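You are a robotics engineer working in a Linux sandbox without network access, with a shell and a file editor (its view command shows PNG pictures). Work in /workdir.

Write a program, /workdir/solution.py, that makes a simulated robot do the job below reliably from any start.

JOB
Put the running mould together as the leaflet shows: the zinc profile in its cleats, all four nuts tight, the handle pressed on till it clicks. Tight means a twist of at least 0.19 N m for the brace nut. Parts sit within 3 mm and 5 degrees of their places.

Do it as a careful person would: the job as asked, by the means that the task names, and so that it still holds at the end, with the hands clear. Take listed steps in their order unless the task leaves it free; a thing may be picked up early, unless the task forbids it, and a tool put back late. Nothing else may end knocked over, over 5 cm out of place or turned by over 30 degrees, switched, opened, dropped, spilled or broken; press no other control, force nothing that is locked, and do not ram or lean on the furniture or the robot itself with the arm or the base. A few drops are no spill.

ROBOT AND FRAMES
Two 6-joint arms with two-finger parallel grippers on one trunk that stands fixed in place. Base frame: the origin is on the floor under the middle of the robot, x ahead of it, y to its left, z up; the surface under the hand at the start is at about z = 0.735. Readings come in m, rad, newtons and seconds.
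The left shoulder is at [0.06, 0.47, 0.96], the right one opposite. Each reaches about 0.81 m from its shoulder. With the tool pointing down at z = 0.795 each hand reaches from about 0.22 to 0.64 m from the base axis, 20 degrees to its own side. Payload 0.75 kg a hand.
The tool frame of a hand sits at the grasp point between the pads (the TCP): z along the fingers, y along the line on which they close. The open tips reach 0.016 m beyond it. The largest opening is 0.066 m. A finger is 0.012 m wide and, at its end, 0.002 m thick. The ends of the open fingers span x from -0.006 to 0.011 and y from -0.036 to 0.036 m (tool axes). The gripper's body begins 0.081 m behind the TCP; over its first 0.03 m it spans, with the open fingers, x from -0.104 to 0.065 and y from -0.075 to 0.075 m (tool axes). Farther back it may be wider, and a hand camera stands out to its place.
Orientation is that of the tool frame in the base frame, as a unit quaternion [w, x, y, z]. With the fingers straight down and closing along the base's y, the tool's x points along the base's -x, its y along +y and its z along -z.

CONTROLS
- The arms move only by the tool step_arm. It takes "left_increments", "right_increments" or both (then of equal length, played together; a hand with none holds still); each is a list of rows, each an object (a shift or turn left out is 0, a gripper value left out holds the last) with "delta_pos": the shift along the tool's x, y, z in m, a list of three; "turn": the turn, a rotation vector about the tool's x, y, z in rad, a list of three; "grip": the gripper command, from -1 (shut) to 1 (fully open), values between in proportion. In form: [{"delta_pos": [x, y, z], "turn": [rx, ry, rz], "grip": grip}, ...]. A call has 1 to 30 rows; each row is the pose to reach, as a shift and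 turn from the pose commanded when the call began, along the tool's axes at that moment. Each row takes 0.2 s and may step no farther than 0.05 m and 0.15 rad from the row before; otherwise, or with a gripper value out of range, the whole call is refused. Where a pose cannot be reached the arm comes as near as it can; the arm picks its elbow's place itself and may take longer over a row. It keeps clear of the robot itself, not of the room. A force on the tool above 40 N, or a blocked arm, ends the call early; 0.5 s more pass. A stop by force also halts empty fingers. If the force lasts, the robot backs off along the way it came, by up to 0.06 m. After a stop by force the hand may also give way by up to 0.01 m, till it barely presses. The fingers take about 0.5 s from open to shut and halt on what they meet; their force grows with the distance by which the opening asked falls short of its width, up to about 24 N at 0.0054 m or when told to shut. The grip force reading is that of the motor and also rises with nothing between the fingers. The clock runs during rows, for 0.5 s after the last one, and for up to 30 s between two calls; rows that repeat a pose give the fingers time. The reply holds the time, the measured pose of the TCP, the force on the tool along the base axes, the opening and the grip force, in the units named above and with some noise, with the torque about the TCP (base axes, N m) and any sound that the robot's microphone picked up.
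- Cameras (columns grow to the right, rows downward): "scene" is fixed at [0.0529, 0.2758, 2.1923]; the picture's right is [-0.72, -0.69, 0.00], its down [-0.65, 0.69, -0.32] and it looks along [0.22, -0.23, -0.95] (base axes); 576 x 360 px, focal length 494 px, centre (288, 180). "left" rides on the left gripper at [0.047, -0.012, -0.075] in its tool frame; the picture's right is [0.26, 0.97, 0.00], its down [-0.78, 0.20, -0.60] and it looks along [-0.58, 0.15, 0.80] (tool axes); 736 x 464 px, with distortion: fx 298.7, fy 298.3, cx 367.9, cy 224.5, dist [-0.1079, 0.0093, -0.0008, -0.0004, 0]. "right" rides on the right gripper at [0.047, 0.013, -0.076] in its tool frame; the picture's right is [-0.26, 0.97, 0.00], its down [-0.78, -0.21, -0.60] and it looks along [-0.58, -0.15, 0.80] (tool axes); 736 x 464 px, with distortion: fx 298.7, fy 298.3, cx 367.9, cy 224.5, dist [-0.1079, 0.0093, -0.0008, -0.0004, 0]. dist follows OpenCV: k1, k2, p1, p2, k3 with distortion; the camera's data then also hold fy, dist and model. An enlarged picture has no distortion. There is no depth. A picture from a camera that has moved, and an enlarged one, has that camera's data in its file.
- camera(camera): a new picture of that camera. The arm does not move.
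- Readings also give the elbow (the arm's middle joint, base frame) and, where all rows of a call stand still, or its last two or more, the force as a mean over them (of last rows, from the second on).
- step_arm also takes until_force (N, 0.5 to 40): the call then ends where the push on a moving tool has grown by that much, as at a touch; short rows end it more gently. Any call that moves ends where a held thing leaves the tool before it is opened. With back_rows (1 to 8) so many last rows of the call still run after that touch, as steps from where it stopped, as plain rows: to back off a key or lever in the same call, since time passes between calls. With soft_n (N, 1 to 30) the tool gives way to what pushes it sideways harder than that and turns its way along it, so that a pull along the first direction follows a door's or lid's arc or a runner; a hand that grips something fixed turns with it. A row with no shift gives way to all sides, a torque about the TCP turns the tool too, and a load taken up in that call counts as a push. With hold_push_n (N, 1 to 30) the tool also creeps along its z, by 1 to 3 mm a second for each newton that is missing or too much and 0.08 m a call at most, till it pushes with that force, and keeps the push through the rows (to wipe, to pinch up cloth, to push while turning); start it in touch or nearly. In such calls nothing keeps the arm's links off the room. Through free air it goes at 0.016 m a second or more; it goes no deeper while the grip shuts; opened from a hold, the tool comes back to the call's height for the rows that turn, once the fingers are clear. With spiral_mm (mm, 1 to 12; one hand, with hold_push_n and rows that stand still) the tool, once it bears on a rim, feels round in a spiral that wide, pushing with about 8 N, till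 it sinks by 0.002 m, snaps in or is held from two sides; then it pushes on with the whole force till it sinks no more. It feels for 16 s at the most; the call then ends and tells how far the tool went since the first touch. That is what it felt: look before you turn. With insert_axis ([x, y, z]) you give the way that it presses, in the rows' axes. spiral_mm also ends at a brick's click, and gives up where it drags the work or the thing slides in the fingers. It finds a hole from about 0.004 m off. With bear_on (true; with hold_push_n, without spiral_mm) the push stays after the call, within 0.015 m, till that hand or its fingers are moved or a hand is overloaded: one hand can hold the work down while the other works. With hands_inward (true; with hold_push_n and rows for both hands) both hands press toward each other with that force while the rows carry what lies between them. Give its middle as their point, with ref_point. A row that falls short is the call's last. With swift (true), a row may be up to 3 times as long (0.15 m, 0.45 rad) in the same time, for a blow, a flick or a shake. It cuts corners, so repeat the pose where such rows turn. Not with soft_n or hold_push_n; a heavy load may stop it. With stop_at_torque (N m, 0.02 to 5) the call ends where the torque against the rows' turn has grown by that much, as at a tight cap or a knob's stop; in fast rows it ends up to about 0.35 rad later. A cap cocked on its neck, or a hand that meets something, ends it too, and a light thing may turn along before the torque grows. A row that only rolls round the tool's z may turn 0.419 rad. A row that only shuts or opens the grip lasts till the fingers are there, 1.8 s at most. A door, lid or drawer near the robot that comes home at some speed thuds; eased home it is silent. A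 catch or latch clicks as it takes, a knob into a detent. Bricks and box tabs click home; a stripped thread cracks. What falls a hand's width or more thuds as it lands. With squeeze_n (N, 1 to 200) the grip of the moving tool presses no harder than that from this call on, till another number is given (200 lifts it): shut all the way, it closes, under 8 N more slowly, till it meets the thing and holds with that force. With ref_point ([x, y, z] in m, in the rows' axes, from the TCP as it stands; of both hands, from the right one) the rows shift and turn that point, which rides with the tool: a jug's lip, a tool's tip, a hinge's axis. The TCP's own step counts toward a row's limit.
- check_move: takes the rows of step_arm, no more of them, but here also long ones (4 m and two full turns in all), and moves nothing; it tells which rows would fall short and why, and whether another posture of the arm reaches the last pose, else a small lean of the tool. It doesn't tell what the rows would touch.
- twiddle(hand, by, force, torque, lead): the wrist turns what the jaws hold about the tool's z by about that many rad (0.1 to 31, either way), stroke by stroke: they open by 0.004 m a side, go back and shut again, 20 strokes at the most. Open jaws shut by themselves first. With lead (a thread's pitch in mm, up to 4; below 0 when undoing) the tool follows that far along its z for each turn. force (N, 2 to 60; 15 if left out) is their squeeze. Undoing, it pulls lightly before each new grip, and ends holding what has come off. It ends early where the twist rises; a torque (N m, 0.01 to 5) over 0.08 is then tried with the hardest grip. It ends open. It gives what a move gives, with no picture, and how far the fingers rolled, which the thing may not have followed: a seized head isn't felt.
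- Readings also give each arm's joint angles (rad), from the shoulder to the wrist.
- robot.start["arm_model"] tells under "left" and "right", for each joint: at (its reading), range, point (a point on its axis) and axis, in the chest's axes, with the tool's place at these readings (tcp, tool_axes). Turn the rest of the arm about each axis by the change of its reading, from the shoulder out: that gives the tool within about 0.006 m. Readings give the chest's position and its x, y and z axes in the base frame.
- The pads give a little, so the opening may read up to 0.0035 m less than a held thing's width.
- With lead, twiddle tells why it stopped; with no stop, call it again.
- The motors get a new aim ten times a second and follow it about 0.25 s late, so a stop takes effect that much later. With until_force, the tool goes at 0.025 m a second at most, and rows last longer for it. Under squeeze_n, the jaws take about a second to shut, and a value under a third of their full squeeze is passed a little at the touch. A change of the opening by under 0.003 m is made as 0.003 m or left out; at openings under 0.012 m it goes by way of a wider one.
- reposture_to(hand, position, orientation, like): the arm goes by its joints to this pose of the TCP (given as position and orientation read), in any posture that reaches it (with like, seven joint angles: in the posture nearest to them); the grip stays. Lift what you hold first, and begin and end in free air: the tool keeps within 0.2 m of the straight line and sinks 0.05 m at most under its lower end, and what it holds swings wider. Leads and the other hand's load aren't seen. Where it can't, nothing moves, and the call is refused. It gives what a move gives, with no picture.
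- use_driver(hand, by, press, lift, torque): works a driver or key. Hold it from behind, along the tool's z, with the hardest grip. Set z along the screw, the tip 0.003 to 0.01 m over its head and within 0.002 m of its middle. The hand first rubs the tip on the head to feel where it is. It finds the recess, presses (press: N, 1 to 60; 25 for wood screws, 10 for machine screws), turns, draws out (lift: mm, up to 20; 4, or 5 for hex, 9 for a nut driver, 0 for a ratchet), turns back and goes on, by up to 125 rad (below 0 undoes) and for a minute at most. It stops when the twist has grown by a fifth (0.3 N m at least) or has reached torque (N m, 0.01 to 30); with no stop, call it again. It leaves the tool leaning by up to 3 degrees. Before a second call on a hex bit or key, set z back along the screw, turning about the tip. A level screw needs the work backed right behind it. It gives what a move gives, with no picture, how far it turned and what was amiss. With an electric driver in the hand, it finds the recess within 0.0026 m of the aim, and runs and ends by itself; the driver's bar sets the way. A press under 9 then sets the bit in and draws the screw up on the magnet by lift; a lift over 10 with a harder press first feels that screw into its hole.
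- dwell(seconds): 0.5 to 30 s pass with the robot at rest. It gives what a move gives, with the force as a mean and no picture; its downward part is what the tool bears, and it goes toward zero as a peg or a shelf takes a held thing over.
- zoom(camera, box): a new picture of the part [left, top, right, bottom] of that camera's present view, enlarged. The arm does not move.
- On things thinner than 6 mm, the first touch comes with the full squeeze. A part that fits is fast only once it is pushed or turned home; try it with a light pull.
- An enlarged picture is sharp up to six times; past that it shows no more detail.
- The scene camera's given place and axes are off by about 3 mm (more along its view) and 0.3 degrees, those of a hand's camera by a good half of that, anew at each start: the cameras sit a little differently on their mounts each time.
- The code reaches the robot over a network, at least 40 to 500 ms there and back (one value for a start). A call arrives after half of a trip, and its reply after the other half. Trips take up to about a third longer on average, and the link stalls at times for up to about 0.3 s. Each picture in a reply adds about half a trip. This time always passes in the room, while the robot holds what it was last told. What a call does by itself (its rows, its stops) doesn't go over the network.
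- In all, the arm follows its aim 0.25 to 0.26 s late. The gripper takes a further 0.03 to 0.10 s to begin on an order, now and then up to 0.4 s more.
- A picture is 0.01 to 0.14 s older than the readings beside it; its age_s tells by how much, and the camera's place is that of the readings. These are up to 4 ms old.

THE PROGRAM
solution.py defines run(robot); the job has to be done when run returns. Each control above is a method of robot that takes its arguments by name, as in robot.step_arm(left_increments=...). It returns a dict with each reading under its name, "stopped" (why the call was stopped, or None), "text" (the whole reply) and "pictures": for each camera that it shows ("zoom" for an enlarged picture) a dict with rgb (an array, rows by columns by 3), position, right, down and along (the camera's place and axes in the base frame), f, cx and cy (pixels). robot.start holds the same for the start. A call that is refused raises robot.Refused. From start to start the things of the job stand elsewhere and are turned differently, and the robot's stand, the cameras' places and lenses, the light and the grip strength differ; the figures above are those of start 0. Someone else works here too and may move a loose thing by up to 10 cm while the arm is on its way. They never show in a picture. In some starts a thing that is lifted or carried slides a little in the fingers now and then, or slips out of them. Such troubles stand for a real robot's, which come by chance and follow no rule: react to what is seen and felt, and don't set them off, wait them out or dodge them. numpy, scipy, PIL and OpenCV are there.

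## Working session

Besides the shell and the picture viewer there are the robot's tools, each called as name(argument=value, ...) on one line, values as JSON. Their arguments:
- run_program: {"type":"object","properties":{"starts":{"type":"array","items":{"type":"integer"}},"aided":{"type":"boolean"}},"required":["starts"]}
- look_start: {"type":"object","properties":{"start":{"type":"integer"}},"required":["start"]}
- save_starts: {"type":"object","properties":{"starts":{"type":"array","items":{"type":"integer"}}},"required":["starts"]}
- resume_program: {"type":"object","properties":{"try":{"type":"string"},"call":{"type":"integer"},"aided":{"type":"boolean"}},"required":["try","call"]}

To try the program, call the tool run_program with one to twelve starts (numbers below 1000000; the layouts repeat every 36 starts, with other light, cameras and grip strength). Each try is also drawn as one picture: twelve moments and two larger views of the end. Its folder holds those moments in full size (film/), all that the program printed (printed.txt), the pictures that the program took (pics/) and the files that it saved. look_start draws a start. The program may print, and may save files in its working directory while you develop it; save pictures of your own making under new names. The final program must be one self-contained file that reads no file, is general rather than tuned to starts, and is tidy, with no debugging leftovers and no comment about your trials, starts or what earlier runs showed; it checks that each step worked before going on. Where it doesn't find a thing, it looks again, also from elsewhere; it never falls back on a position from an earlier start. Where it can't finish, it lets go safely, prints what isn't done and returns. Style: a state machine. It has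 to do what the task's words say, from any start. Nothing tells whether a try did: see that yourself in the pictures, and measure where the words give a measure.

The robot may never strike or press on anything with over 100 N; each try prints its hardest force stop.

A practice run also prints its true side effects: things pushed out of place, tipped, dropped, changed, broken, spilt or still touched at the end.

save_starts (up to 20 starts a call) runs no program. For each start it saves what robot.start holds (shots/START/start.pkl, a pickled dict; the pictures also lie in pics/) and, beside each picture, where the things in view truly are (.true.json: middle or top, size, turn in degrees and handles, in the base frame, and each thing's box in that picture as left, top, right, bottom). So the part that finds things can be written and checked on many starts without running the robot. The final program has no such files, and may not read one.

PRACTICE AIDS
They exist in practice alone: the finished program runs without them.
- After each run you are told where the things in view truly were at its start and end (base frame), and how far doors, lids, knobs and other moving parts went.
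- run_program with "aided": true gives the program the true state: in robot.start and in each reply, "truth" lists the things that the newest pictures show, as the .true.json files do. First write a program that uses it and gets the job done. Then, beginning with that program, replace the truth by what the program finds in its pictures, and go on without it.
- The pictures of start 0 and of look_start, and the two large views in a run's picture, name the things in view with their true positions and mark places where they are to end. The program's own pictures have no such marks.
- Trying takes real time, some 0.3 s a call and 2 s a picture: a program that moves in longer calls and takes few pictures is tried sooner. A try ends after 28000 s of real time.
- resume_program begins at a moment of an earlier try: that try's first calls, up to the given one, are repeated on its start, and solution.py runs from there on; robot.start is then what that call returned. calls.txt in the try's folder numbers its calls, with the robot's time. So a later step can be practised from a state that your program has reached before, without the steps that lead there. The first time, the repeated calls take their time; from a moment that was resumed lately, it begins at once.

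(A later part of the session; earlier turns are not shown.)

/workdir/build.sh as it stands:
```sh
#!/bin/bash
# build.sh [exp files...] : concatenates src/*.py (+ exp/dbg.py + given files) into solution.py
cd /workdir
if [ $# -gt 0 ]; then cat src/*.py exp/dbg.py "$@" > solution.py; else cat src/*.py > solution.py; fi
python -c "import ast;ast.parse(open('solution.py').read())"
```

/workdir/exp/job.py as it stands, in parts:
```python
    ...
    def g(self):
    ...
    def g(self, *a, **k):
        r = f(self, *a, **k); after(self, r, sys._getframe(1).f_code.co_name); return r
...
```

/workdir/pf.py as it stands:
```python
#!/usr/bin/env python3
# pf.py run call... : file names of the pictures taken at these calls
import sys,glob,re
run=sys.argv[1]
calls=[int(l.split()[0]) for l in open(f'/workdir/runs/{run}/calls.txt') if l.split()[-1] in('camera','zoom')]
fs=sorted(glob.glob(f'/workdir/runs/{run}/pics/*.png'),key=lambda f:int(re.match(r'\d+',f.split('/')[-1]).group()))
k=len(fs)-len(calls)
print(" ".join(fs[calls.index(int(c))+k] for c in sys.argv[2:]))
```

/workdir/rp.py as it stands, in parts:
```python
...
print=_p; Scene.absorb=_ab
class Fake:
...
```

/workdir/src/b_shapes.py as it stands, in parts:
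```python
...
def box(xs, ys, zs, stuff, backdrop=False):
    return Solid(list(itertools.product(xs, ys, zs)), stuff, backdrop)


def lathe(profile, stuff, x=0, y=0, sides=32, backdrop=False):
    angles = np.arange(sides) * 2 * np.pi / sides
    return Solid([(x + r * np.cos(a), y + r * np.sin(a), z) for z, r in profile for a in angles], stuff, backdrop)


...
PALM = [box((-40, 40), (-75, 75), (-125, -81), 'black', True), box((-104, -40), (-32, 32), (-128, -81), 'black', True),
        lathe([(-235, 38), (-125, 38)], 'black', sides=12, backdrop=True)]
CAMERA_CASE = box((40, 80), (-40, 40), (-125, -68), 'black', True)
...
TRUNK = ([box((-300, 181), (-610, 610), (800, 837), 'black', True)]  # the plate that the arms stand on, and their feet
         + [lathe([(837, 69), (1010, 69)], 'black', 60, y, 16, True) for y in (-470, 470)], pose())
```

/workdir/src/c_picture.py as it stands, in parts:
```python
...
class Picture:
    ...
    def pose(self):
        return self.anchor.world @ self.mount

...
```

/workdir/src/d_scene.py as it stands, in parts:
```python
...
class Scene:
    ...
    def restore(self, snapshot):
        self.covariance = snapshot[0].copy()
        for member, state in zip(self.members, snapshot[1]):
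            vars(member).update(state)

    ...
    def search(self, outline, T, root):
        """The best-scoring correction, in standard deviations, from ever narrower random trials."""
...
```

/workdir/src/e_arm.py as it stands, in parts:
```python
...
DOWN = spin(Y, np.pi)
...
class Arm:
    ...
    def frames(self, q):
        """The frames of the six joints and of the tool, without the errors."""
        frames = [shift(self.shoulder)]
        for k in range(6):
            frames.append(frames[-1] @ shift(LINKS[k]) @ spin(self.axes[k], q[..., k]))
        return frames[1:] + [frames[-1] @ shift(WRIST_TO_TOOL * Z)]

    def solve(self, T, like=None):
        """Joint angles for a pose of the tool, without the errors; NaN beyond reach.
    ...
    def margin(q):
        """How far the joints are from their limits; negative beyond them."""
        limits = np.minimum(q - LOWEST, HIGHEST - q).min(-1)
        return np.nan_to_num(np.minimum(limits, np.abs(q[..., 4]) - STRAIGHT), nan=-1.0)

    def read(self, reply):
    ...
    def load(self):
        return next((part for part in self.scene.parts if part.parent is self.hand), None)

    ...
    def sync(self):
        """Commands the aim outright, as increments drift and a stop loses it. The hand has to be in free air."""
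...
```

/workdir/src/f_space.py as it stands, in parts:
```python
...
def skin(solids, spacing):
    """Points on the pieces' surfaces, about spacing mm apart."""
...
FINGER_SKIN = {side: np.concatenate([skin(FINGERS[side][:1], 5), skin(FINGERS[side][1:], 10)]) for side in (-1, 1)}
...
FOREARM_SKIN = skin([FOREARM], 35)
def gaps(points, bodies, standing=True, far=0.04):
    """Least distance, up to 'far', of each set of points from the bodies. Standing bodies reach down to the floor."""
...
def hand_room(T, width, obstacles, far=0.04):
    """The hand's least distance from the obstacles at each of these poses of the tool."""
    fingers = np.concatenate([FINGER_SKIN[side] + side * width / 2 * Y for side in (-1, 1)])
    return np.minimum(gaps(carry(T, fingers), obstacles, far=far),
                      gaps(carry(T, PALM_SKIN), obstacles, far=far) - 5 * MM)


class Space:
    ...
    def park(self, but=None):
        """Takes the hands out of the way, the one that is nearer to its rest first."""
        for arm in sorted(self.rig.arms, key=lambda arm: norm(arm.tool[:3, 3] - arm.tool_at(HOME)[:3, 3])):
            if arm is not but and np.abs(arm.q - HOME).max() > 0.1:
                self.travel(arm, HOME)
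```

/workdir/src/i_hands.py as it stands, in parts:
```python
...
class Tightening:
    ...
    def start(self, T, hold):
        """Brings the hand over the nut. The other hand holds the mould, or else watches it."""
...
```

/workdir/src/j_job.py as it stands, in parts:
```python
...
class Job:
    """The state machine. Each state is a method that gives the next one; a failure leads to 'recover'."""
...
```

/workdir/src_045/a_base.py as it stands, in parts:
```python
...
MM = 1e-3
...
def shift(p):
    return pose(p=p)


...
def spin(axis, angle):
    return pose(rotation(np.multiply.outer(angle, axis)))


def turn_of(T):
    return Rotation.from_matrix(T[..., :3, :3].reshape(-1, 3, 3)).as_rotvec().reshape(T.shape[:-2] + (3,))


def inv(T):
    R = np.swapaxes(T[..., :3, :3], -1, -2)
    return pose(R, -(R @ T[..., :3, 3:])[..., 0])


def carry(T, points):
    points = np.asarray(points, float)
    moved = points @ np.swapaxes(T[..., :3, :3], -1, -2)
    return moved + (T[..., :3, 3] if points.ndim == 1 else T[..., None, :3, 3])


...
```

```bash
cd /workdir && ls runs/048_start144 | grep cp1[01]; cat rp.py | head -60; cat > /tmp/b.py <<'EOF'
import sys,time; exec(open('/workdir/rp.py').read())
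for cp in ['cp1061_recover','cp1091_recover','cp1120_recover','cp1164_recover']:
    job=restore(Fake({}), '/workdir/runs/048_start144/%s.pkl'%cp); arm=job.rig.right
    T=arm.reading; print(cp, arm.q.round(2), T.round(3)[:3].ravel())
    for nm,pts in (('body',skin(PALM[:1],8)),('back',skin(PALM[1:2],8)),('wrist',skin(PALM[2:],10)),('cam',skin([CAMERA_CASE],8)),('fing',FINGER_SKIN[1])):
        P=carry(T,pts); g=gaps(P[:,None],[TRUNK],standing=False,far=.2); print('  ',nm,round(g.min()/MM,1),P[g.argmin()]/MM)
    P=carry(arm.frames(arm.q)[2],FOREARM_SKIN); g=gaps(P[:,None],[TRUNK],standing=False,far=.2); print('   fore',g.min()/MM)
EOF
python /tmp/b.py
```

```text
cp1048_choose.pkl
cp1061_recover.pkl
cp1064_choose.pkl
cp1064_search.pkl
cp1078_choose.pkl
cp1091_recover.pkl
cp1094_choose.pkl
cp1094_search.pkl
cp1108_choose.pkl
cp1120_recover.pkl
cp1122_choose.pkl
cp1122_search.pkl
cp1136_choose.pkl
cp1151_choose.pkl
cp1164_recover.pkl
cp1167_choose.pkl
cp1167_search.pkl
cp116_choose.pkl
cp1181_choose.pkl
cp1191_fit.pkl
import glob,pickle,sys,time,json
for f in sorted(glob.glob('/workdir/src/*.py')): exec(compile(open(f).read(),f,'exec'))
_p=print; _ab=Scene.absorb
exec(open('/workdir/exp/dbg.py').read())
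print=_p; Scene.absorb=_ab
class Fake:
    def __init__(s,start): s.start=start
def grid(ims,cols,out,sc=1):
    H=max(i.shape[0] for i in ims);W=max(i.shape[1] for i in ims)
    ims=[cv2.copyMakeBorder(i,0,H-i.shape[0],0,W-i.shape[1],0) for i in ims]
    while len(ims)%cols: ims.append(np.zeros_like(ims[0]))
    M=np.vstack([np.hstack(ims[k:k+cols]) for k in range(0,len(ims),cols)])
    if sc!=1: M=cv2.resize(M,None,fx=sc,fy=sc,interpolation=cv2.INTER_AREA)
    cv2.imwrite(out,M)
def replay(run):
    """yields (scene, rig, space, eyes, call name, picture) for every picture of a logged run; board found on the first"""
    L=pickle.load(open(f'/workdir/runs/{run}/log.pkl','rb'))
    scene,rig,space,eyes=make(Fake(L[0][2]))
    scene.things={}
    for name,kw,o in L:
        for t in o.get('truth') or []: scene.things[tuple(t['centre'])]=t
    for name,(x,y,z,yaw) in START_PLACES.items():
        part=next(p for p in scene.parts if p.name==name)
        part.attach(eyes.board,shift(np.array([x,y,z])*MM)@spin(Z,yaw*DEG),sigmas((2,2,.05),(.03,1 if name=='zinc' else .03,1.5))); part.known=True
    for name,kw,o in L[1:]:
        for arm in rig.arms:
            if arm.side+'_position' in o: arm.read(o)
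        if name in('camera','zoom'):
            arm=rig.left if kw['camera']=='left' else rig.right
            pic=Picture(o['pictures']['zoom' if name=='zoom' else arm.side],arm)
            if not eyes.board.known: eyes.find_board(pic)
            yield scene,rig,space,eyes,name,pic
RUNS=[f'012_start{k}' for k in (3,5,16,28,32,35)]
def dataset(run,DATA=[]):
    """scene with the board at (0,0,.744), pinned pictures, true small things"""
    if not DATA: DATA.append(pickle.load(open('/workdir/data.pkl','rb')))
    D,things,P=DATA[0][run]
    scene,rig,space,eyes=make(Fake(pickle.load(open('/workdir/shots/0/start.pkl','rb'))))
    B=shift((0,0,BOARD_TOP)); eyes.board.attach(None,B,sigmas(.01,.001)); eyes.board.known=True
    for p in scene.parts[1:]:
        if p.name in P: p.attach(eyes.board,P[p.name],sigmas(.01,.001)); p.known=True
    pics=[]
    for d in D:
        pic=Picture.__new__(Picture); pic.__dict__.update({k:d[k] for k in('rgb','size','focal','centre','lens')})
        pic.arm=rig.left if d['side']=='left' else rig.right; pic.anchor=eyes.board; pic.mount=d['fixed']; pic.blurred={}; pic.to_known=None; pic.name=d['name']
        pic.blockers=[b for T,F in zip(d['tools'],d['fore']) for b in [(FINGERS[s],B@T@shift(s*.033*Y)) for s in(-1,1)]+[(PALM,B@T),([FOREARM],B@F)]]
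        pics.append(pic)
    small=[dict(t,at=t['rel']+B[:3,3]) for t in things if t['name'] in('pillar','brace nut','red handle','leaflet')]
    return scene,rig,space,eyes,pics,small
def thaw(run, calls):
    """yields (n, job, picture) with the scene as it was before that picture was absorbed"""
    import subprocess
    job=Job(Fake(pickle.load(open('/workdir/shots/%d/start.pkl'%(int(run.split('start')[1])%36),'rb')))); sc=job.scene
    f=open(f'/workdir/runs/{run}/frames.pkl','rb')
    while True:
        try: d=pickle.load(f)
        except EOFError: return
        if d['n'] not in calls: continue
        for m,s in zip(sc.members,d['nodes']):
            if isinstance(m,Node):
cp1061_recover [-0.1 -0.1  2.7  0.1  0.6 -2.6] [ 0.8 -0.6 -0.1  0.2 -0.6 -0.8  0.1 -0.5 -0.1 -0.  -1.   0.8]
   body 42.9 [ 223.9 -567.5  879.4]
   back 14.3 [ 138.4 -444.3  890.6]
   wrist 76.1 [ 204.5 -480.6  929. ]
   cam 63.9 [ 244.9 -539.4  866.5]
   fing 30.8 [ 211.8 -488.7  861. ]
   fore 49.69549211149698
cp1091_recover [-0.1 -0.1  2.7  0.1  0.6 -2.7] [ 0.8 -0.6 -0.1  0.2 -0.6 -0.8  0.  -0.5 -0.1  0.  -1.   0.8]
   body 46.1 [ 225.5 -548.1  883.1]
   back 10.2 [ 136.3 -454.4  893.3]
   wrist 78.0 [ 205.6 -484.6  931.4]
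   cam 69.7 [ 250.7 -539.7  868.7]
   fing 32.1 [ 213.1 -492.1  863.3]
   fore 51.14598643816526
cp1120_recover [ 0.  -0.1  2.7 -0.2  0.6  2.7] [ 0.8  0.6 -0.1  0.2  0.6 -0.8 -0.1 -0.5 -0.1  0.  -1.   0.8]
   body 40.2 [ 163.3 -436.5  883.9]
   back 19.2 [ 141.2 -505.   938.4]
   wrist 76.3 [ 205.3 -473.   928.9]
   cam 66.3 [ 247.3 -417.5  864.3]
   fing 45.8 [ 226.8 -486.   861.4]
   fore 49.4000087817682
cp1164_recover [-0.1 -0.1  2.7  0.1  0.6 -2.6] [ 0.8 -0.6 -0.1  0.2 -0.6 -0.8  0.1 -0.5 -0.1  0.  -1.   0.8]
   body 40.0 [ 221.  -569.1  877. ]
   back 15.0 [ 139.1 -443.7  889.2]
   wrist 76.3 [ 204.5 -481.8  927. ]
   cam 61.7 [ 242.7 -541.6  864. ]
   fing 29.9 [ 210.9 -489.9  858.9]
   fore 50.79842411151658
```

```bash
cd /workdir; grep -l check_move exp/* dev/* 2>/dev/null; grep -rh "check_move" runs/0*/printed.txt | head -3 | cut -c1-400; python - <<'EOF'
import cv2
im=cv2.imread('/workdir/runs/048_start144/film/'+sorted(__import__('os').listdir('/workdir/runs/048_start144/film'))[-1]); print(im.shape, sorted(__import__('os').listdir('/workdir/runs/048_start144/film')))
EOF
grep -h "UNSETTLED" runs/04*/log.txt runs/03[012]*/log.txt | awk '$5>5' | cut -c1-150 | head -20
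```

```text
exp/probe.py
(400, 640, 3) ['00_0s.png', '01_49s.png', '02_100s.png', '03_214s.png', '04_402s.png', '05_625s.png', '06_861s.png', '07_1067s.png', '08_1316s.png', '09_1795s.png', '10_2211s.png', '11_2667s.png']
   [1060] UNSETTLED close_on right 14.4 f [-1.  -0.4  2.6] lag [ -21.5 -202.5  -38.2  -26.9  167.5   30.6]
   [1090] UNSETTLED close_on right 15.0 f [-0.2 -0.1  2.6] lag [ -17.2 -209.4  -41.   -27.5  180.7   13.8]
   [1119] UNSETTLED close_on right 14.1 f [-1.   1.1  2.9] lag [  13.1 -197.3  -41.3   41.2  171.8  -41.9]
   [1163] UNSETTLED close_on right 13.1 f [-0.2  0.2  2.5] lag [ -19.8 -191.4  -36.2  -36.4  161.6   35.3]
   [1146] UNSETTLED close_on right 14.3 f [0.  0.1 2.6] lag [   5.7 -154.2  -31.8   -9.3  126.5   23.8]
   [789] UNSETTLED close_on left 8.0 f [-0.4 -1.   3.3] lag [ -11.2 -105.3   -3.7   -6.3   70.1   -0.7]
```

```bash
cd /workdir && grep -l "1146\] UNSETTLED close_on right 14.3\|789\] UNSETTLED close_on left 8.0" runs/0*/log.txt; cat exp/probe.py | head -40; grep -h -A12 "1146\] UNSETTLED close_on right 14.3\|789\] UNSETTLED close_on left 8.0" runs/03*/log.txt | cut -c1-150; python - <<'EOF'
import cv2,glob
f=sorted(glob.glob('/workdir/runs/048_start144/pics/*'))
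print(len(f), [x for x in f if '107' in x.split('/')[-1][:5]])
im=cv2.imread('/workdir/runs/048_start144/film/11_2667s.png'); a=cv2.resize(im[60:220,430:640],None,fx=4,fy=4,interpolation=cv2.INTER_CUBIC); a=(255*(a/255.)**.5).astype('uint8'); cv2.imwrite('/tmp/a.png',a)
EOF
```

```text
runs/030_start38/log.txt
runs/048_start168/log.txt

def run(robot):
    robot = Tap(robot)
    job = restore(robot, '/workdir/runs/032_start138/cp79_recover.pkl')
    arm = job.rig.right
    goal = arm.aim + SAG
    builtins.print('goal', goal * 100, arm.tool_at(goal)[:3] * 100)
    arm.synced = False; arm.sync()
    aims = arm.paced([goal], 0.04)
    steps = inv(arm.frames(arm.aim)[-1]) @ arm.frames(np.array(aims))[-1]
    rows = [{'delta_pos': s[:3, 3].tolist(), 'turn': turn_of(s).tolist()} for s in steps]
    builtins.print(robot.check_move(right_increments=rows)['text'][:900])
    builtins.print(robot.step_arm(right_increments=rows)['text'][:700])
   [789] UNSETTLED close_on left 8.0 f [-0.4 -1.   3.3] lag [ -11.2 -105.3   -3.7   -6.3   70.1   -0.7]
   at 790 close_on:1903 < g:2604 < pick:1907 < pick:2339
Setback in pick: the fingers did not get hold of the nut
== recover call 790 t 1284 cpu 199
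== choose call 793 t 1290 cpu 199
== search call 793 t 1290 cpu 199
      pic 797 l f298 boar:0.88 slip:0.90 pill:1.00 hand:0.82
      pic 799 l f298 boar:0.97 slip:0.77 stoc:0.76 long:0.91 shor:0.90 zinc:0.78 leaf:1.00 hand:0.82 nut:0.91
      pic 801 l f298 boar:0.83 slip:0.91 stoc:0.80 long:0.98 shor:0.99 zinc:0.85 pill:0.96 leaf:1.00 hand:0.84
      pic 803 l f298 boar:0.97 slip:0.95 stoc:0.67 long:0.99 pill:0.95 nut:0.78
      pic 806 l f298 boar:0.89 slip:0.98 stoc:1.00 long:0.97 leaf:1.00 hand:0.72
    board [395.5 113.2 748.7] tilt 0
    leaflet [687.7 173.7 869.8] tilt 0
1050 ['/workdir/runs/048_start144/pics/1074_zoom.json', '/workdir/runs/048_start144/pics/1074_zoom.png', '/workdir/runs/048_start144/pics/1075_right.json', '/workdir/runs/048_start144/pics/1075_right.png']
```

View /tmp/a.png

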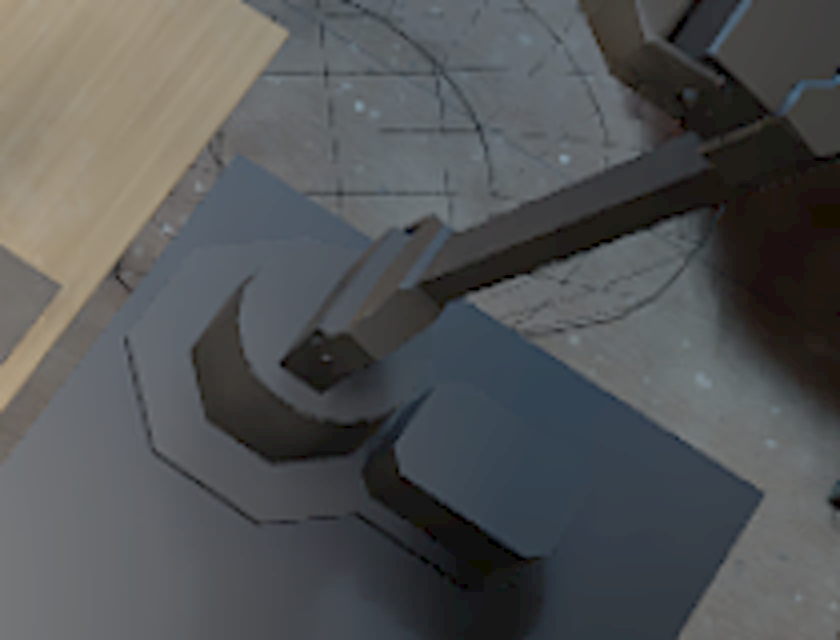

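```bash
cd /workdir && cat > exp/probe.py <<'EOF'

MOST_CALLS = 2000
def run(robot):
    job = Job(robot); rng = np.random.default_rng(1); out = []
    job.space.park()
    for arm in job.rig.arms:
        arm.synced = False; arm.sync(); n = 0
        while n < (260 if arm.side == 'right' else 90):
            p = np.array([rng.uniform(.195, .33), -arm.sign * rng.uniform(.25, .62), .76])
            T = shift(p) @ spin(Z, rng.uniform(0, 7)) @ spin(Y, rng.uniform(0, .9) ** 2) @ spin(Z, rng.uniform(0, 7)) @ DOWN
            Ts = shift(np.outer(np.linspace(.112, 0, 29), Z)) @ T
            q = arm.solve(Ts, np.ones(6))
            if arm.margin(q).min() < .02: continue
            room = job.space.room(arm, q, .04, [TRUNK], far=.06)
            if room[0] < .012 or room.min() > .035: continue
            steps = inv(arm.frames(arm.aim)[-1]) @ np.concatenate([Ts[:1], Ts])
            rows = [{'delta_pos': s[:3, 3].tolist(), 'turn': turn_of(s).tolist(), 'grip': 0.2} for s in steps]
            try: text = robot.check_move(**{arm.side + '_increments': rows})['text']
            except robot.Refused as e: text = 'REFUSED %s' % e
            out.append((arm.side, Ts, q, text)); n += 1
            if len(out) < 5: builtins.print(text[:500])
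    pickle.dump(out, open('probe.pkl', 'wb'))
EOF
./build.sh exp/probe.py
```

```text
(no output)
```

run_program(starts=[0], aided=true)

```text
start 0: the program ran to its end; ended at 126 s after 356 calls; force stops 0; side effects: none; picture: runs/049_start0/film.png
truly, at the start (base frame, m): stock middle [0.486, -0.36, 0.797], turned -90.0 degrees; zinc profile middle [0.406, -0.335, 0.795], turned -90.0 degrees; pillar middle [0.566, 0.154, 0.774], turned 8.0 degrees; long brace middle [0.495, 0.26, 0.757], turned -89.0 degrees; pillar middle [0.286, 0.266, 0.774], turned -19.0 degrees; short brace middle [0.435, 0.26, 0.757], turned -92.0 degrees; brace nut middle [0.335, 0.403, 0.752], turned 45.0 degrees; brace nut middle [0.435, 0.391, 0.752], turned -119.0 degrees; brace nut middle [0.491, -0.201, 0.752], turned -119.0 degrees; brace nut middle [0.231, -0.48, 0.752], turned 125.0 degrees; red handle middle [0.358, -0.35, 0.758], turned 2.0 degrees; slipper middle [0.395, 0.03, 0.797], turned -90.0 degrees; running mould work board middle [0.4, -0.04, 0.749], turned -90.0 degrees; leaflet middle [0.742, -0.078, 0.868], turned -93.0 degrees
truly, at the end (base frame, m): stock middle [0.486, -0.36, 0.797], turned -90.0 degrees; zinc profile middle [0.406, -0.335, 0.795], turned -90.0 degrees; pillar middle [0.566, 0.154, 0.774], turned 8.0 degrees; long brace middle [0.495, 0.26, 0.757], turned -89.0 degrees; pillar middle [0.286, 0.266, 0.774], turned -19.0 degrees; short brace middle [0.435, 0.26, 0.757], turned -92.0 degrees; brace nut middle [0.335, 0.403, 0.752], turned 45.0 degrees; brace nut middle [0.435, 0.391, 0.752], turned -119.0 degrees; brace nut middle [0.491, -0.201, 0.752], turned -119.0 degrees; brace nut middle [0.231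, -0.48, 0.752], turned 125.0 degrees; red handle middle [0.358, -0.35, 0.758], turned 2.0 degrees
left hand would fall short: row 1, 2, 3, 4, 5, 6, 7, 8, 9, 10, 11, 12, 13, 14, 15, 16, 17, 18, 19, 20, 21, 22, 23, 24, 25, 26, 27, 28, 29, 30 (row 1: joint 6 at its end (1 is at the shoulder); short by 0.078 m and 0.873 rad; another posture of the arm reaches the last pose)
every row is in reach
left hand would fall short: row 11, 12, 13, 14, 15, 16, 17, 18, 19, 20, 21, 22, 23, 24, 25, 26, 27, 28, 29, 30 (row 11: the arm would meet the robot's body; short by 0.003 m and 0.0 rad; no clear posture reaches the last pose from here; it does with the tool turned by [0.262, 0.297, 0.332] rad about the base axes)
every row is in reach
```

```bash
cd /workdir && cat > /tmp/b.py <<'EOF'
import sys,time,re,collections; exec(open('/workdir/rp.py').read())
out=pickle.load(open('/workdir/runs/049_start0/probe.pkl','rb'))
job=Job(Fake(pickle.load(open('/workdir/shots/0/start.pkl','rb'))))
why=collections.Counter(); D=[]
for side,Ts,q,text in out:
    m=re.search(r'\(row (\d+): ([^;]*);',text); why[m and (min(int(m[1]),3),m[2][:40])]+=1
    if not m: D.append((side,Ts,q,None))
    elif int(m[1])>2 and 'body' in m[2]: D.append((side,Ts,q,int(m[1])-2))
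print(why)
pickle.dump(D,open('/tmp/D.pkl','wb'))
sets=dict(body=skin(PALM[:1],8),back=skin(PALM[1:2],8),wrist=skin(PALM[2:],10),cam=skin([CAMERA_CASE],8),fing=np.concatenate([FINGER_SKIN[s]+s*.02*Y for s in (-1,1)]))
for side,Ts,q,k in sorted([d for d in D if d[3] is not None],key=lambda d:abs(d[1][0,1,3])):
    T=Ts[k]; best=[]
    for nm,pts in sets.items():
        P=carry(T,pts); g=gaps(P[:,None],[TRUNK],standing=False,far=.2); p=P[g.argmin()]
        best.append((round(g.min()/MM),nm,round(p[0]/MM),round(np.hypot(p[0]-.06,abs(p[1])-.47)/MM),round(p[2]/MM)))
    print(side[0],(T[:3,3]/MM).round(),*sorted(best)[:2])
EOF
python /tmp/b.py | cut -c1-150 | awk 'NR==1 || NR%2==0'
```

```text
Counter({None: 224, (3, "the arm would meet the robot's body"): 102, (1, 'joint 6 at its end (1 is at the shoulder'): 21, (1, "the arm would meet the 
l [232. 253. 804.] (1, 'back', 175, 351, 838) (9, 'fing', 190, 259, 845)
r [ 200. -253.  820.] (-3, 'fing', 178, 227, 833) (48, 'cam', 127, 280, 885)
l [277. 263. 772.] (-15, 'back', 165, 290, 822) (-14, 'body', 167, 221, 820)
r [ 213. -268.  840.] (5, 'fing', 186, 230, 839) (68, 'cam', 247, 226, 905)
r [ 205. -271.  836.] (-4, 'fing', 177, 230, 827) (37, 'cam', 218, 187, 871)
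l [205. 276. 840.] (-4, 'fing', 177, 225, 833) (42, 'cam', 223, 191, 876)
r [ 213. -278.  800.] (-2, 'fing', 179, 251, 834) (29, 'cam', 123, 214, 866)
r [ 220. -284.  812.] (9, 'fing', 190, 241, 842) (35, 'cam', 214, 313, 872)
r [ 199. -285.  848.] (0, 'fing', 181, 206, 836) (79, 'cam', 255, 273, 916)
l [233. 290. 792.] (5, 'fing', 186, 230, 838) (25, 'cam', 180, 217, 862)
l [245. 293. 800.] (-18, 'back', 139, 268, 819) (7, 'fing', 188, 206, 843)
r [ 230. -294.  808.] (10, 'fing', 191, 219, 847) (39, 'cam', 219, 201, 876)
r [ 209. -295.  848.] (2, 'fing', 183, 217, 838) (78, 'cam', 238, 316, 915)
r [ 223. -301.  824.] (2, 'fing', 183, 201, 836) (34, 'cam', 125, 210, 871)
r [ 214. -306.  816.] (1, 'fing', 182, 188, 836) (47, 'cam', 198, 258, 884)
r [ 233. -321.  804.] (11, 'fing', 192, 197, 848) (35, 'cam', 212, 182, 872)
r [ 250. -324.  760.] (4, 'back', 184, 142, 841) (4, 'body', 184, 222, 841)
r [ 243. -328.  776.] (-5, 'body', 175, 132, 832) (11, 'fing', 192, 197, 834)
r [ 257. -330.  824.] (-14, 'back', 134, 210, 823) (2, 'body', 142, 147, 839)
r [ 198. -333.  848.] (-6, 'fing', 174, 181, 831) (39, 'cam', 124, 106, 972)
r [ 207. -345.  848.] (2, 'fing', 183, 168, 837) (49, 'body', 148, 118, 929)
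l [296. 354. 836.] (-12, 'back', 169, 199, 820) (8, 'body', 181, 154, 845)
r [ 266. -368.  800.] (-9, 'back', 172, 224, 827) (29, 'body', 208, 209, 866)
r [ 211. -381.  836.] (4, 'fing', 185, 160, 826) (51, 'cam', 151, 119, 930)
r [ 203. -387.  848.] (-1, 'fing', 180, 142, 833) (26, 'body', 148, 95, 935)
r [ 256. -393.  820.] (2, 'body', 166, 183, 839) (7, 'fing', 188, 146, 841)
r [ 241. -412.  792.] (5, 'fing', 186, 140, 839) (16, 'cam', 191, 182, 853)
r [ 213. -419.  840.] (4, 'fing', 185, 134, 840) (33, 'body', 157, 102, 941)
r [ 223. -427.  820.] (8, 'fing', 189, 133, 845) (30, 'body', 158, 98, 907)
l [215. 428. 840.] (9, 'fing', 190, 134, 841) (20, 'body', 143, 89, 932)
r [ 230. -444.  800.] (13, 'fing', 194, 136, 848) (30, 'body', 152, 99, 887)
r [ 237. -454.  820.] (20, 'back', 124, 89, 879) (25, 'fing', 206, 146, 861)
r [ 238. -458.  800.] (0, 'back', 181, 181, 807) (10, 'body', 191, 156, 847)
r [ 216. -462.  816.] (6, 'fing', 186, 127, 843) (24, 'cam', 150, 92, 903)
r [ 245. -464.  796.] (9, 'cam', 177, 134, 846) (9, 'fing', 190, 132, 844)
l [239. 475. 804.] (10, 'fing', 191, 131, 846) (26, 'body', 155, 95, 885)
r [ 214. -494.  856.] (8, 'fing', 189, 132, 843) (21, 'body', 147, 88, 943)
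r [ 245. -505.  820.] (15, 'fing', 196, 142, 852) (20, 'cam', 200, 185, 857)
r [ 228. -507.  824.] (11, 'fing', 192, 136, 847) (26, 'body', 150, 94, 911)
r [ 249. -522.  808.] (19, 'back', 142, 89, 936) (45, 'fing', 226, 167, 866)
r [ 234. -542.  816.] (7, 'fing', 188, 145, 844) (31, 'body', 133, 100, 928)
r [ 225. -555.  800.] (1, 'fing', 182, 144, 837) (14, 'cam', 161, 183, 851)
l [220. 556. 824.] (6, 'fing', 187, 149, 843) (33, 'body', 157, 102, 907)
r [ 210. -557.  836.] (0, 'fing', 181, 147, 829) (51, 'body', 163, 119, 940)
r [ 227. -576.  812.] (9, 'fing', 190, 169, 844) (41, 'back', 217, 239, 878)
l [231. 580. 760.] (-9, 'cam', 170, 149, 828) (7, 'body', 188, 186, 844)
r [ 211. -589.  776.] (-13, 'cam', 167, 112, 824) (-3, 'fing', 176, 167, 834)
r [ 195. -594.  832.] (-11, 'fing', 168, 167, 826) (39, 'back', 218, 158, 876)
r [ 211. -603.  832.] (0, 'fing', 181, 178, 826) (50, 'cam', 226, 250, 887)
r [ 216. -609.  832.] (6, 'fing', 187, 188, 826) (58, 'back', 239, 190, 894)
r [ 210. -612.  828.] (4, 'fing', 185, 175, 841) (59, 'cam', 215, 178, 896)
```

```bash
cd /workdir && cat > /tmp/b.py <<'EOF'
import sys,time,re,collections; exec(open('/workdir/rp.py').read())
D=pickle.load(open('/tmp/D.pkl','rb'))
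B=np.array([Ts[k] for s,Ts,q,k in D if k is not None and k>0]); OK=np.array([Ts[-1] for s,Ts,q,k in D if k is None]+[Ts[k-1] for s,Ts,q,k in D if k is not None and k>0]); n=sum(k is None for *_,k in D)
for cp in ['cp1061_recover','cp1091_recover','cp1120_recover','cp1164_recover']:
    B=np.concatenate([B,[restore(Fake({}), '/workdir/runs/048_start144/%s.pkl'%cp).rig.right.reading]])
def ev(x,z,prof,w=.042):
    tr=[([box((-300,x),(-610,610),(800,z),'black',True)]+[lathe(prof,'black',60,y,16,True) for y in (-470,470)],pose())]
    b=hand_room(B,w,tr)/MM; o=hand_room(OK[:n],w,tr)/MM
    print(x,z,prof,w,'blocked but allowed',(b>1.2).sum(),np.sort(b)[-5:].round(),b[-4:].round(),'ok but barred',(o<1.2).sum(),'/',n)
ev(181,837,[(837,69),(1010,69)]); ev(181,837,[(837,69),(1010,69)],.066)
for x,z in ((181,837),(186,842),(190,846)):
  for prof in ([(837,85),(1010,85)],[(837,115),(850,115),(920,85),(1010,85)],[(837,125),(850,125),(940,85),(1010,85)],[(837,135),(850,135),(900,90),(1010,85)],[(837,92),(1010,92)]): ev(x,z,prof)
EOF
python /tmp/b.py
```

```text
181 837 [(837, 69), (1010, 69)] 0.042 blocked but allowed 56 [14. 14. 15. 15. 22.] [ 9.  5. 14. 10.] ok but barred 85 / 224
181 837 [(837, 69), (1010, 69)] 0.066 blocked but allowed 20 [11. 14. 14. 15. 19.] [ 9.  5. 14. 10.] ok but barred 88 / 224
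181 837 [(837, 85), (1010, 85)] 0.042 blocked but allowed 48 [11. 11. 12. 12. 14.] [ -6. -10.  -1.  -6.] ok but barred 85 / 224
181 837 [(837, 115), (850, 115), (920, 85), (1010, 85)] 0.042 blocked but allowed 23 [ 8.  8.  9. 10. 11.] [-28. -31. -23. -28.] ok but barred 88 / 224
181 837 [(837, 125), (850, 125), (940, 85), (1010, 85)] 0.042 blocked but allowed 22 [ 8.  8.  9. 10. 11.] [-35. -38. -30. -34.] ok but barred 93 / 224
181 837 [(837, 135), (850, 135), (900, 90), (1010, 85)] 0.042 blocked but allowed 21 [ 7.  8.  9. 10. 11.] [-41. -44. -36. -41.] ok but barred 105 / 224
181 837 [(837, 92), (1010, 92)] 0.042 blocked but allowed 40 [10. 11. 11. 11. 12.] [-13. -17.  -8. -13.] ok but barred 85 / 224
186 842 [(837, 85), (1010, 85)] 0.042 blocked but allowed 26 [ 7.  7.  7.  9. 10.] [ -6. -10.  -1.  -6.] ok but barred 118 / 224
186 842 [(837, 115), (850, 115), (920, 85), (1010, 85)] 0.042 blocked but allowed 9 [3. 3. 4. 5. 6.] [-28. -31. -23. -28.] ok but barred 118 / 224
186 842 [(837, 125), (850, 125), (940, 85), (1010, 85)] 0.042 blocked but allowed 9 [3. 3. 4. 5. 6.] [-35. -38. -30. -34.] ok but barred 119 / 224
186 842 [(837, 135), (850, 135), (900, 90), (1010, 85)] 0.042 blocked but allowed 8 [3. 3. 4. 5. 6.] [-41. -44. -36. -41.] ok but barred 126 / 224
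186 842 [(837, 92), (1010, 92)] 0.042 blocked but allowed 21 [6. 6. 7. 7. 9.] [-13. -17.  -8. -13.] ok but barred 118 / 224
190 846 [(837, 85), (1010, 85)] 0.042 blocked but allowed 10 [3. 3. 5. 6. 6.] [ -6. -10.  -1.  -6.] ok but barred 142 / 224
190 846 [(837, 115), (850, 115), (920, 85), (1010, 85)] 0.042 blocked but allowed 1 [-1. -1.  0.  1.  2.] [-28. -31. -23. -28.] ok but barred 142 / 224
190 846 [(837, 125), (850, 125), (940, 85), (1010, 85)] 0.042 blocked but allowed 1 [-1. -1.  0.  1.  2.] [-35. -38. -30. -34.] ok but barred 142 / 224
190 846 [(837, 135), (850, 135), (900, 90), (1010, 85)] 0.042 blocked but allowed 1 [-1. -1.  0.  1.  2.] [-41. -44. -36. -41.] ok but barred 143 / 224
190 846 [(837, 92), (1010, 92)] 0.042 blocked but allowed 8 [2. 3. 3. 4. 5.] [-13. -17.  -8. -13.] ok but barred 142 / 224
```

```bash
cd /workdir && grep -A3 "UNSETTLED close_on right 14.3" runs/048_start168/log.txt | cut -c1-150; ls runs/048_start168 runs/030_start38 | grep recover; cat > /tmp/b.py <<'EOF'
import sys,time,re,collections; exec(open('/workdir/rp.py').read())
from scipy.optimize import minimize
D=pickle.load(open('/tmp/D.pkl','rb'))
B=np.array([Ts[k] for s,Ts,q,k in D if k is not None and k>0]); OK=np.array([Ts[-1] for s,Ts,q,k in D if k is None]+[Ts[k-1] for s,Ts,q,k in D if k is not None and k>0]); n=sum(k is None for *_,k in D)
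R=[]
for cp,side in [('048_start144/cp%d_recover'%k,1) for k in (1061,1091,1120,1164)]+[('048_start168/cp1147_recover',1),('030_start38/cp790_recover',0)]:
    try: R.append(restore(Fake({}), '/workdir/runs/%s.pkl'%cp).rig.arms[side].reading)
    except Exception as e: print(cp,e)
R=np.array(R); print(R[:,:3,3]/MM)
sets=dict(body=skin(PALM[:1],8),back=skin(PALM[1:2],8),cam=skin([CAMERA_CASE],8),fing=np.concatenate([FINGER_SKIN[s]+s*.033*Y for s in (-1,1)]))
plate=[([box((-300,181),(-610,610),(800,837),'black',True)],pose())]
for prof in ([(837,69),(1010,69)],[(837,105),(845,105),(920,69),(1010,69)],[(837,105),(845,105),(960,69),(1010,69)]):
    foot=[([lathe(prof,'black',60,y,16,True) for y in (-470,470)],pose())]
    print(prof)
    G=lambda T: np.array([gaps(carry(T,p),ob,standing=False,far=.06) for ob in (plate,foot) for p in sets.values()]).T/MM
    print(G(R).round()); g=G(OK); print('least gap of reached poses',np.sort(g,0)[:4].round())
    lim=np.sort(g,0)[1]; print('blocked: excess over the limits',np.sort((G(B)-lim).min(1))[-10:].round(),(G(R)-lim).min(1).round())
EOF
python /tmp/b.py
```

```text
   [1146] UNSETTLED close_on right 14.3 f [0.  0.1 2.6] lag [   5.7 -154.2  -31.8   -9.3  126.5   23.8]
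   grip 1147 w 0.0 tips [ 205.7 -223.   785. ] f [-1.1 -1.1  2.8]
   at 1147 close_on:2134 < g:2895 < pick:2138 < pick:2613
Setback in pick: the fingers did not get hold of the nut
cp790_recover.pkl
cp1147_recover.pkl
cp1359_recover.pkl
cp721_recover.pkl
[[ 234.7 -479.9  801.9]
 [ 234.9 -481.4  804.1]
 [ 235.8 -479.2  802. ]
 [ 233.6 -481.7  799.6]
 [ 197.7 -221.4  803.4]
 [ 228.7  220.4  787.9]]
[(837, 69), (1010, 69)]
[[43. 49. 60. 14. 43. 14. 60. 60.]
 [46. 51. 60. 17. 51. 10. 60. 60.]
 [40. 48. 60. 15. 40. 19. 60. 60.]
 [40. 47. 60. 12. 42. 15. 60. 60.]
 [46. 46. 56.  3. 60. 60. 60. 60.]
 [27. 30. 52.  3. 60. 60. 60. 60.]]
least gap of reached poses [[-13. -17. -18.  -7.  19.  19.  19.  33.]
 [-10. -17. -17.  -5.  20.  20.  22.  34.]
 [ -9. -15. -11.  -5.  21.  25.  23.  43.]
 [ -8. -14. -10.  -4.  23.  27.  24.  44.]]
blocked: excess over the limits [ 9. 10. 10. 10. 11. 14. 14. 14. 16. 16.] [ -6. -10.  -1.  -5.   8.   8.]
[(837, 105), (845, 105), (920, 69), (1010, 69)]
[[ 43.  49.  60.  14.  16. -11.  60.  37.]
 [ 46.  51.  60.  17.  24. -14.  60.  42.]
 [ 40.  48.  60.  15.  13.  -6.  60.  35.]
 [ 40.  47.  60.  12.  15. -11.  60.  35.]
 [ 46.  46.  56.   3.  60.  60.  60.  60.]
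 [ 27.  30.  52.   3.  60.  60.  60.  60.]]
least gap of reached poses [[-13. -17. -18.  -7.  -0.  -7. -12.  10.]
 [-10. -17. -17.  -5.   0.  -6. -11.  12.]
 [ -9. -15. -11.  -5.   2.  -1.  -6.  13.]
 [ -8. -14. -10.  -4.   3.  -0.  -5.  14.]]
blocked: excess over the limits [ 8.  9.  9. 10. 10. 10. 13. 14. 14. 16.] [-6. -9. -0. -5.  8.  8.]
[(837, 105), (845, 105), (960, 69), (1010, 69)]
[[ 43.  49.  60.  14.  16. -11.  60.  37.]
 [ 46.  51.  60.  17.  24. -14.  60.  42.]
 [ 40.  48.  60.  15.  13.  -6.  60.  35.]
 [ 40.  47.  60.  12.  15. -11.  60.  35.]
 [ 46.  46.  56.   3.  60.  60.  60.  60.]
 [ 27.  30.  52.   3.  60.  60.  60.  60.]]
least gap of reached poses [[-13. -17. -18.  -7.  -0.  -7. -12.  10.]
 [-10. -17. -17.  -5.   0.  -6. -11.  12.]
 [ -9. -15. -11.  -5.   2.  -1.  -6.  13.]
 [ -8. -14. -10.  -4.   3.  -0.  -5.  14.]]
blocked: excess over the limits [ 8.  9.  9. 10. 10. 10. 13. 14. 14. 16.] [-6. -9. -0. -5.  8.  8.]
```

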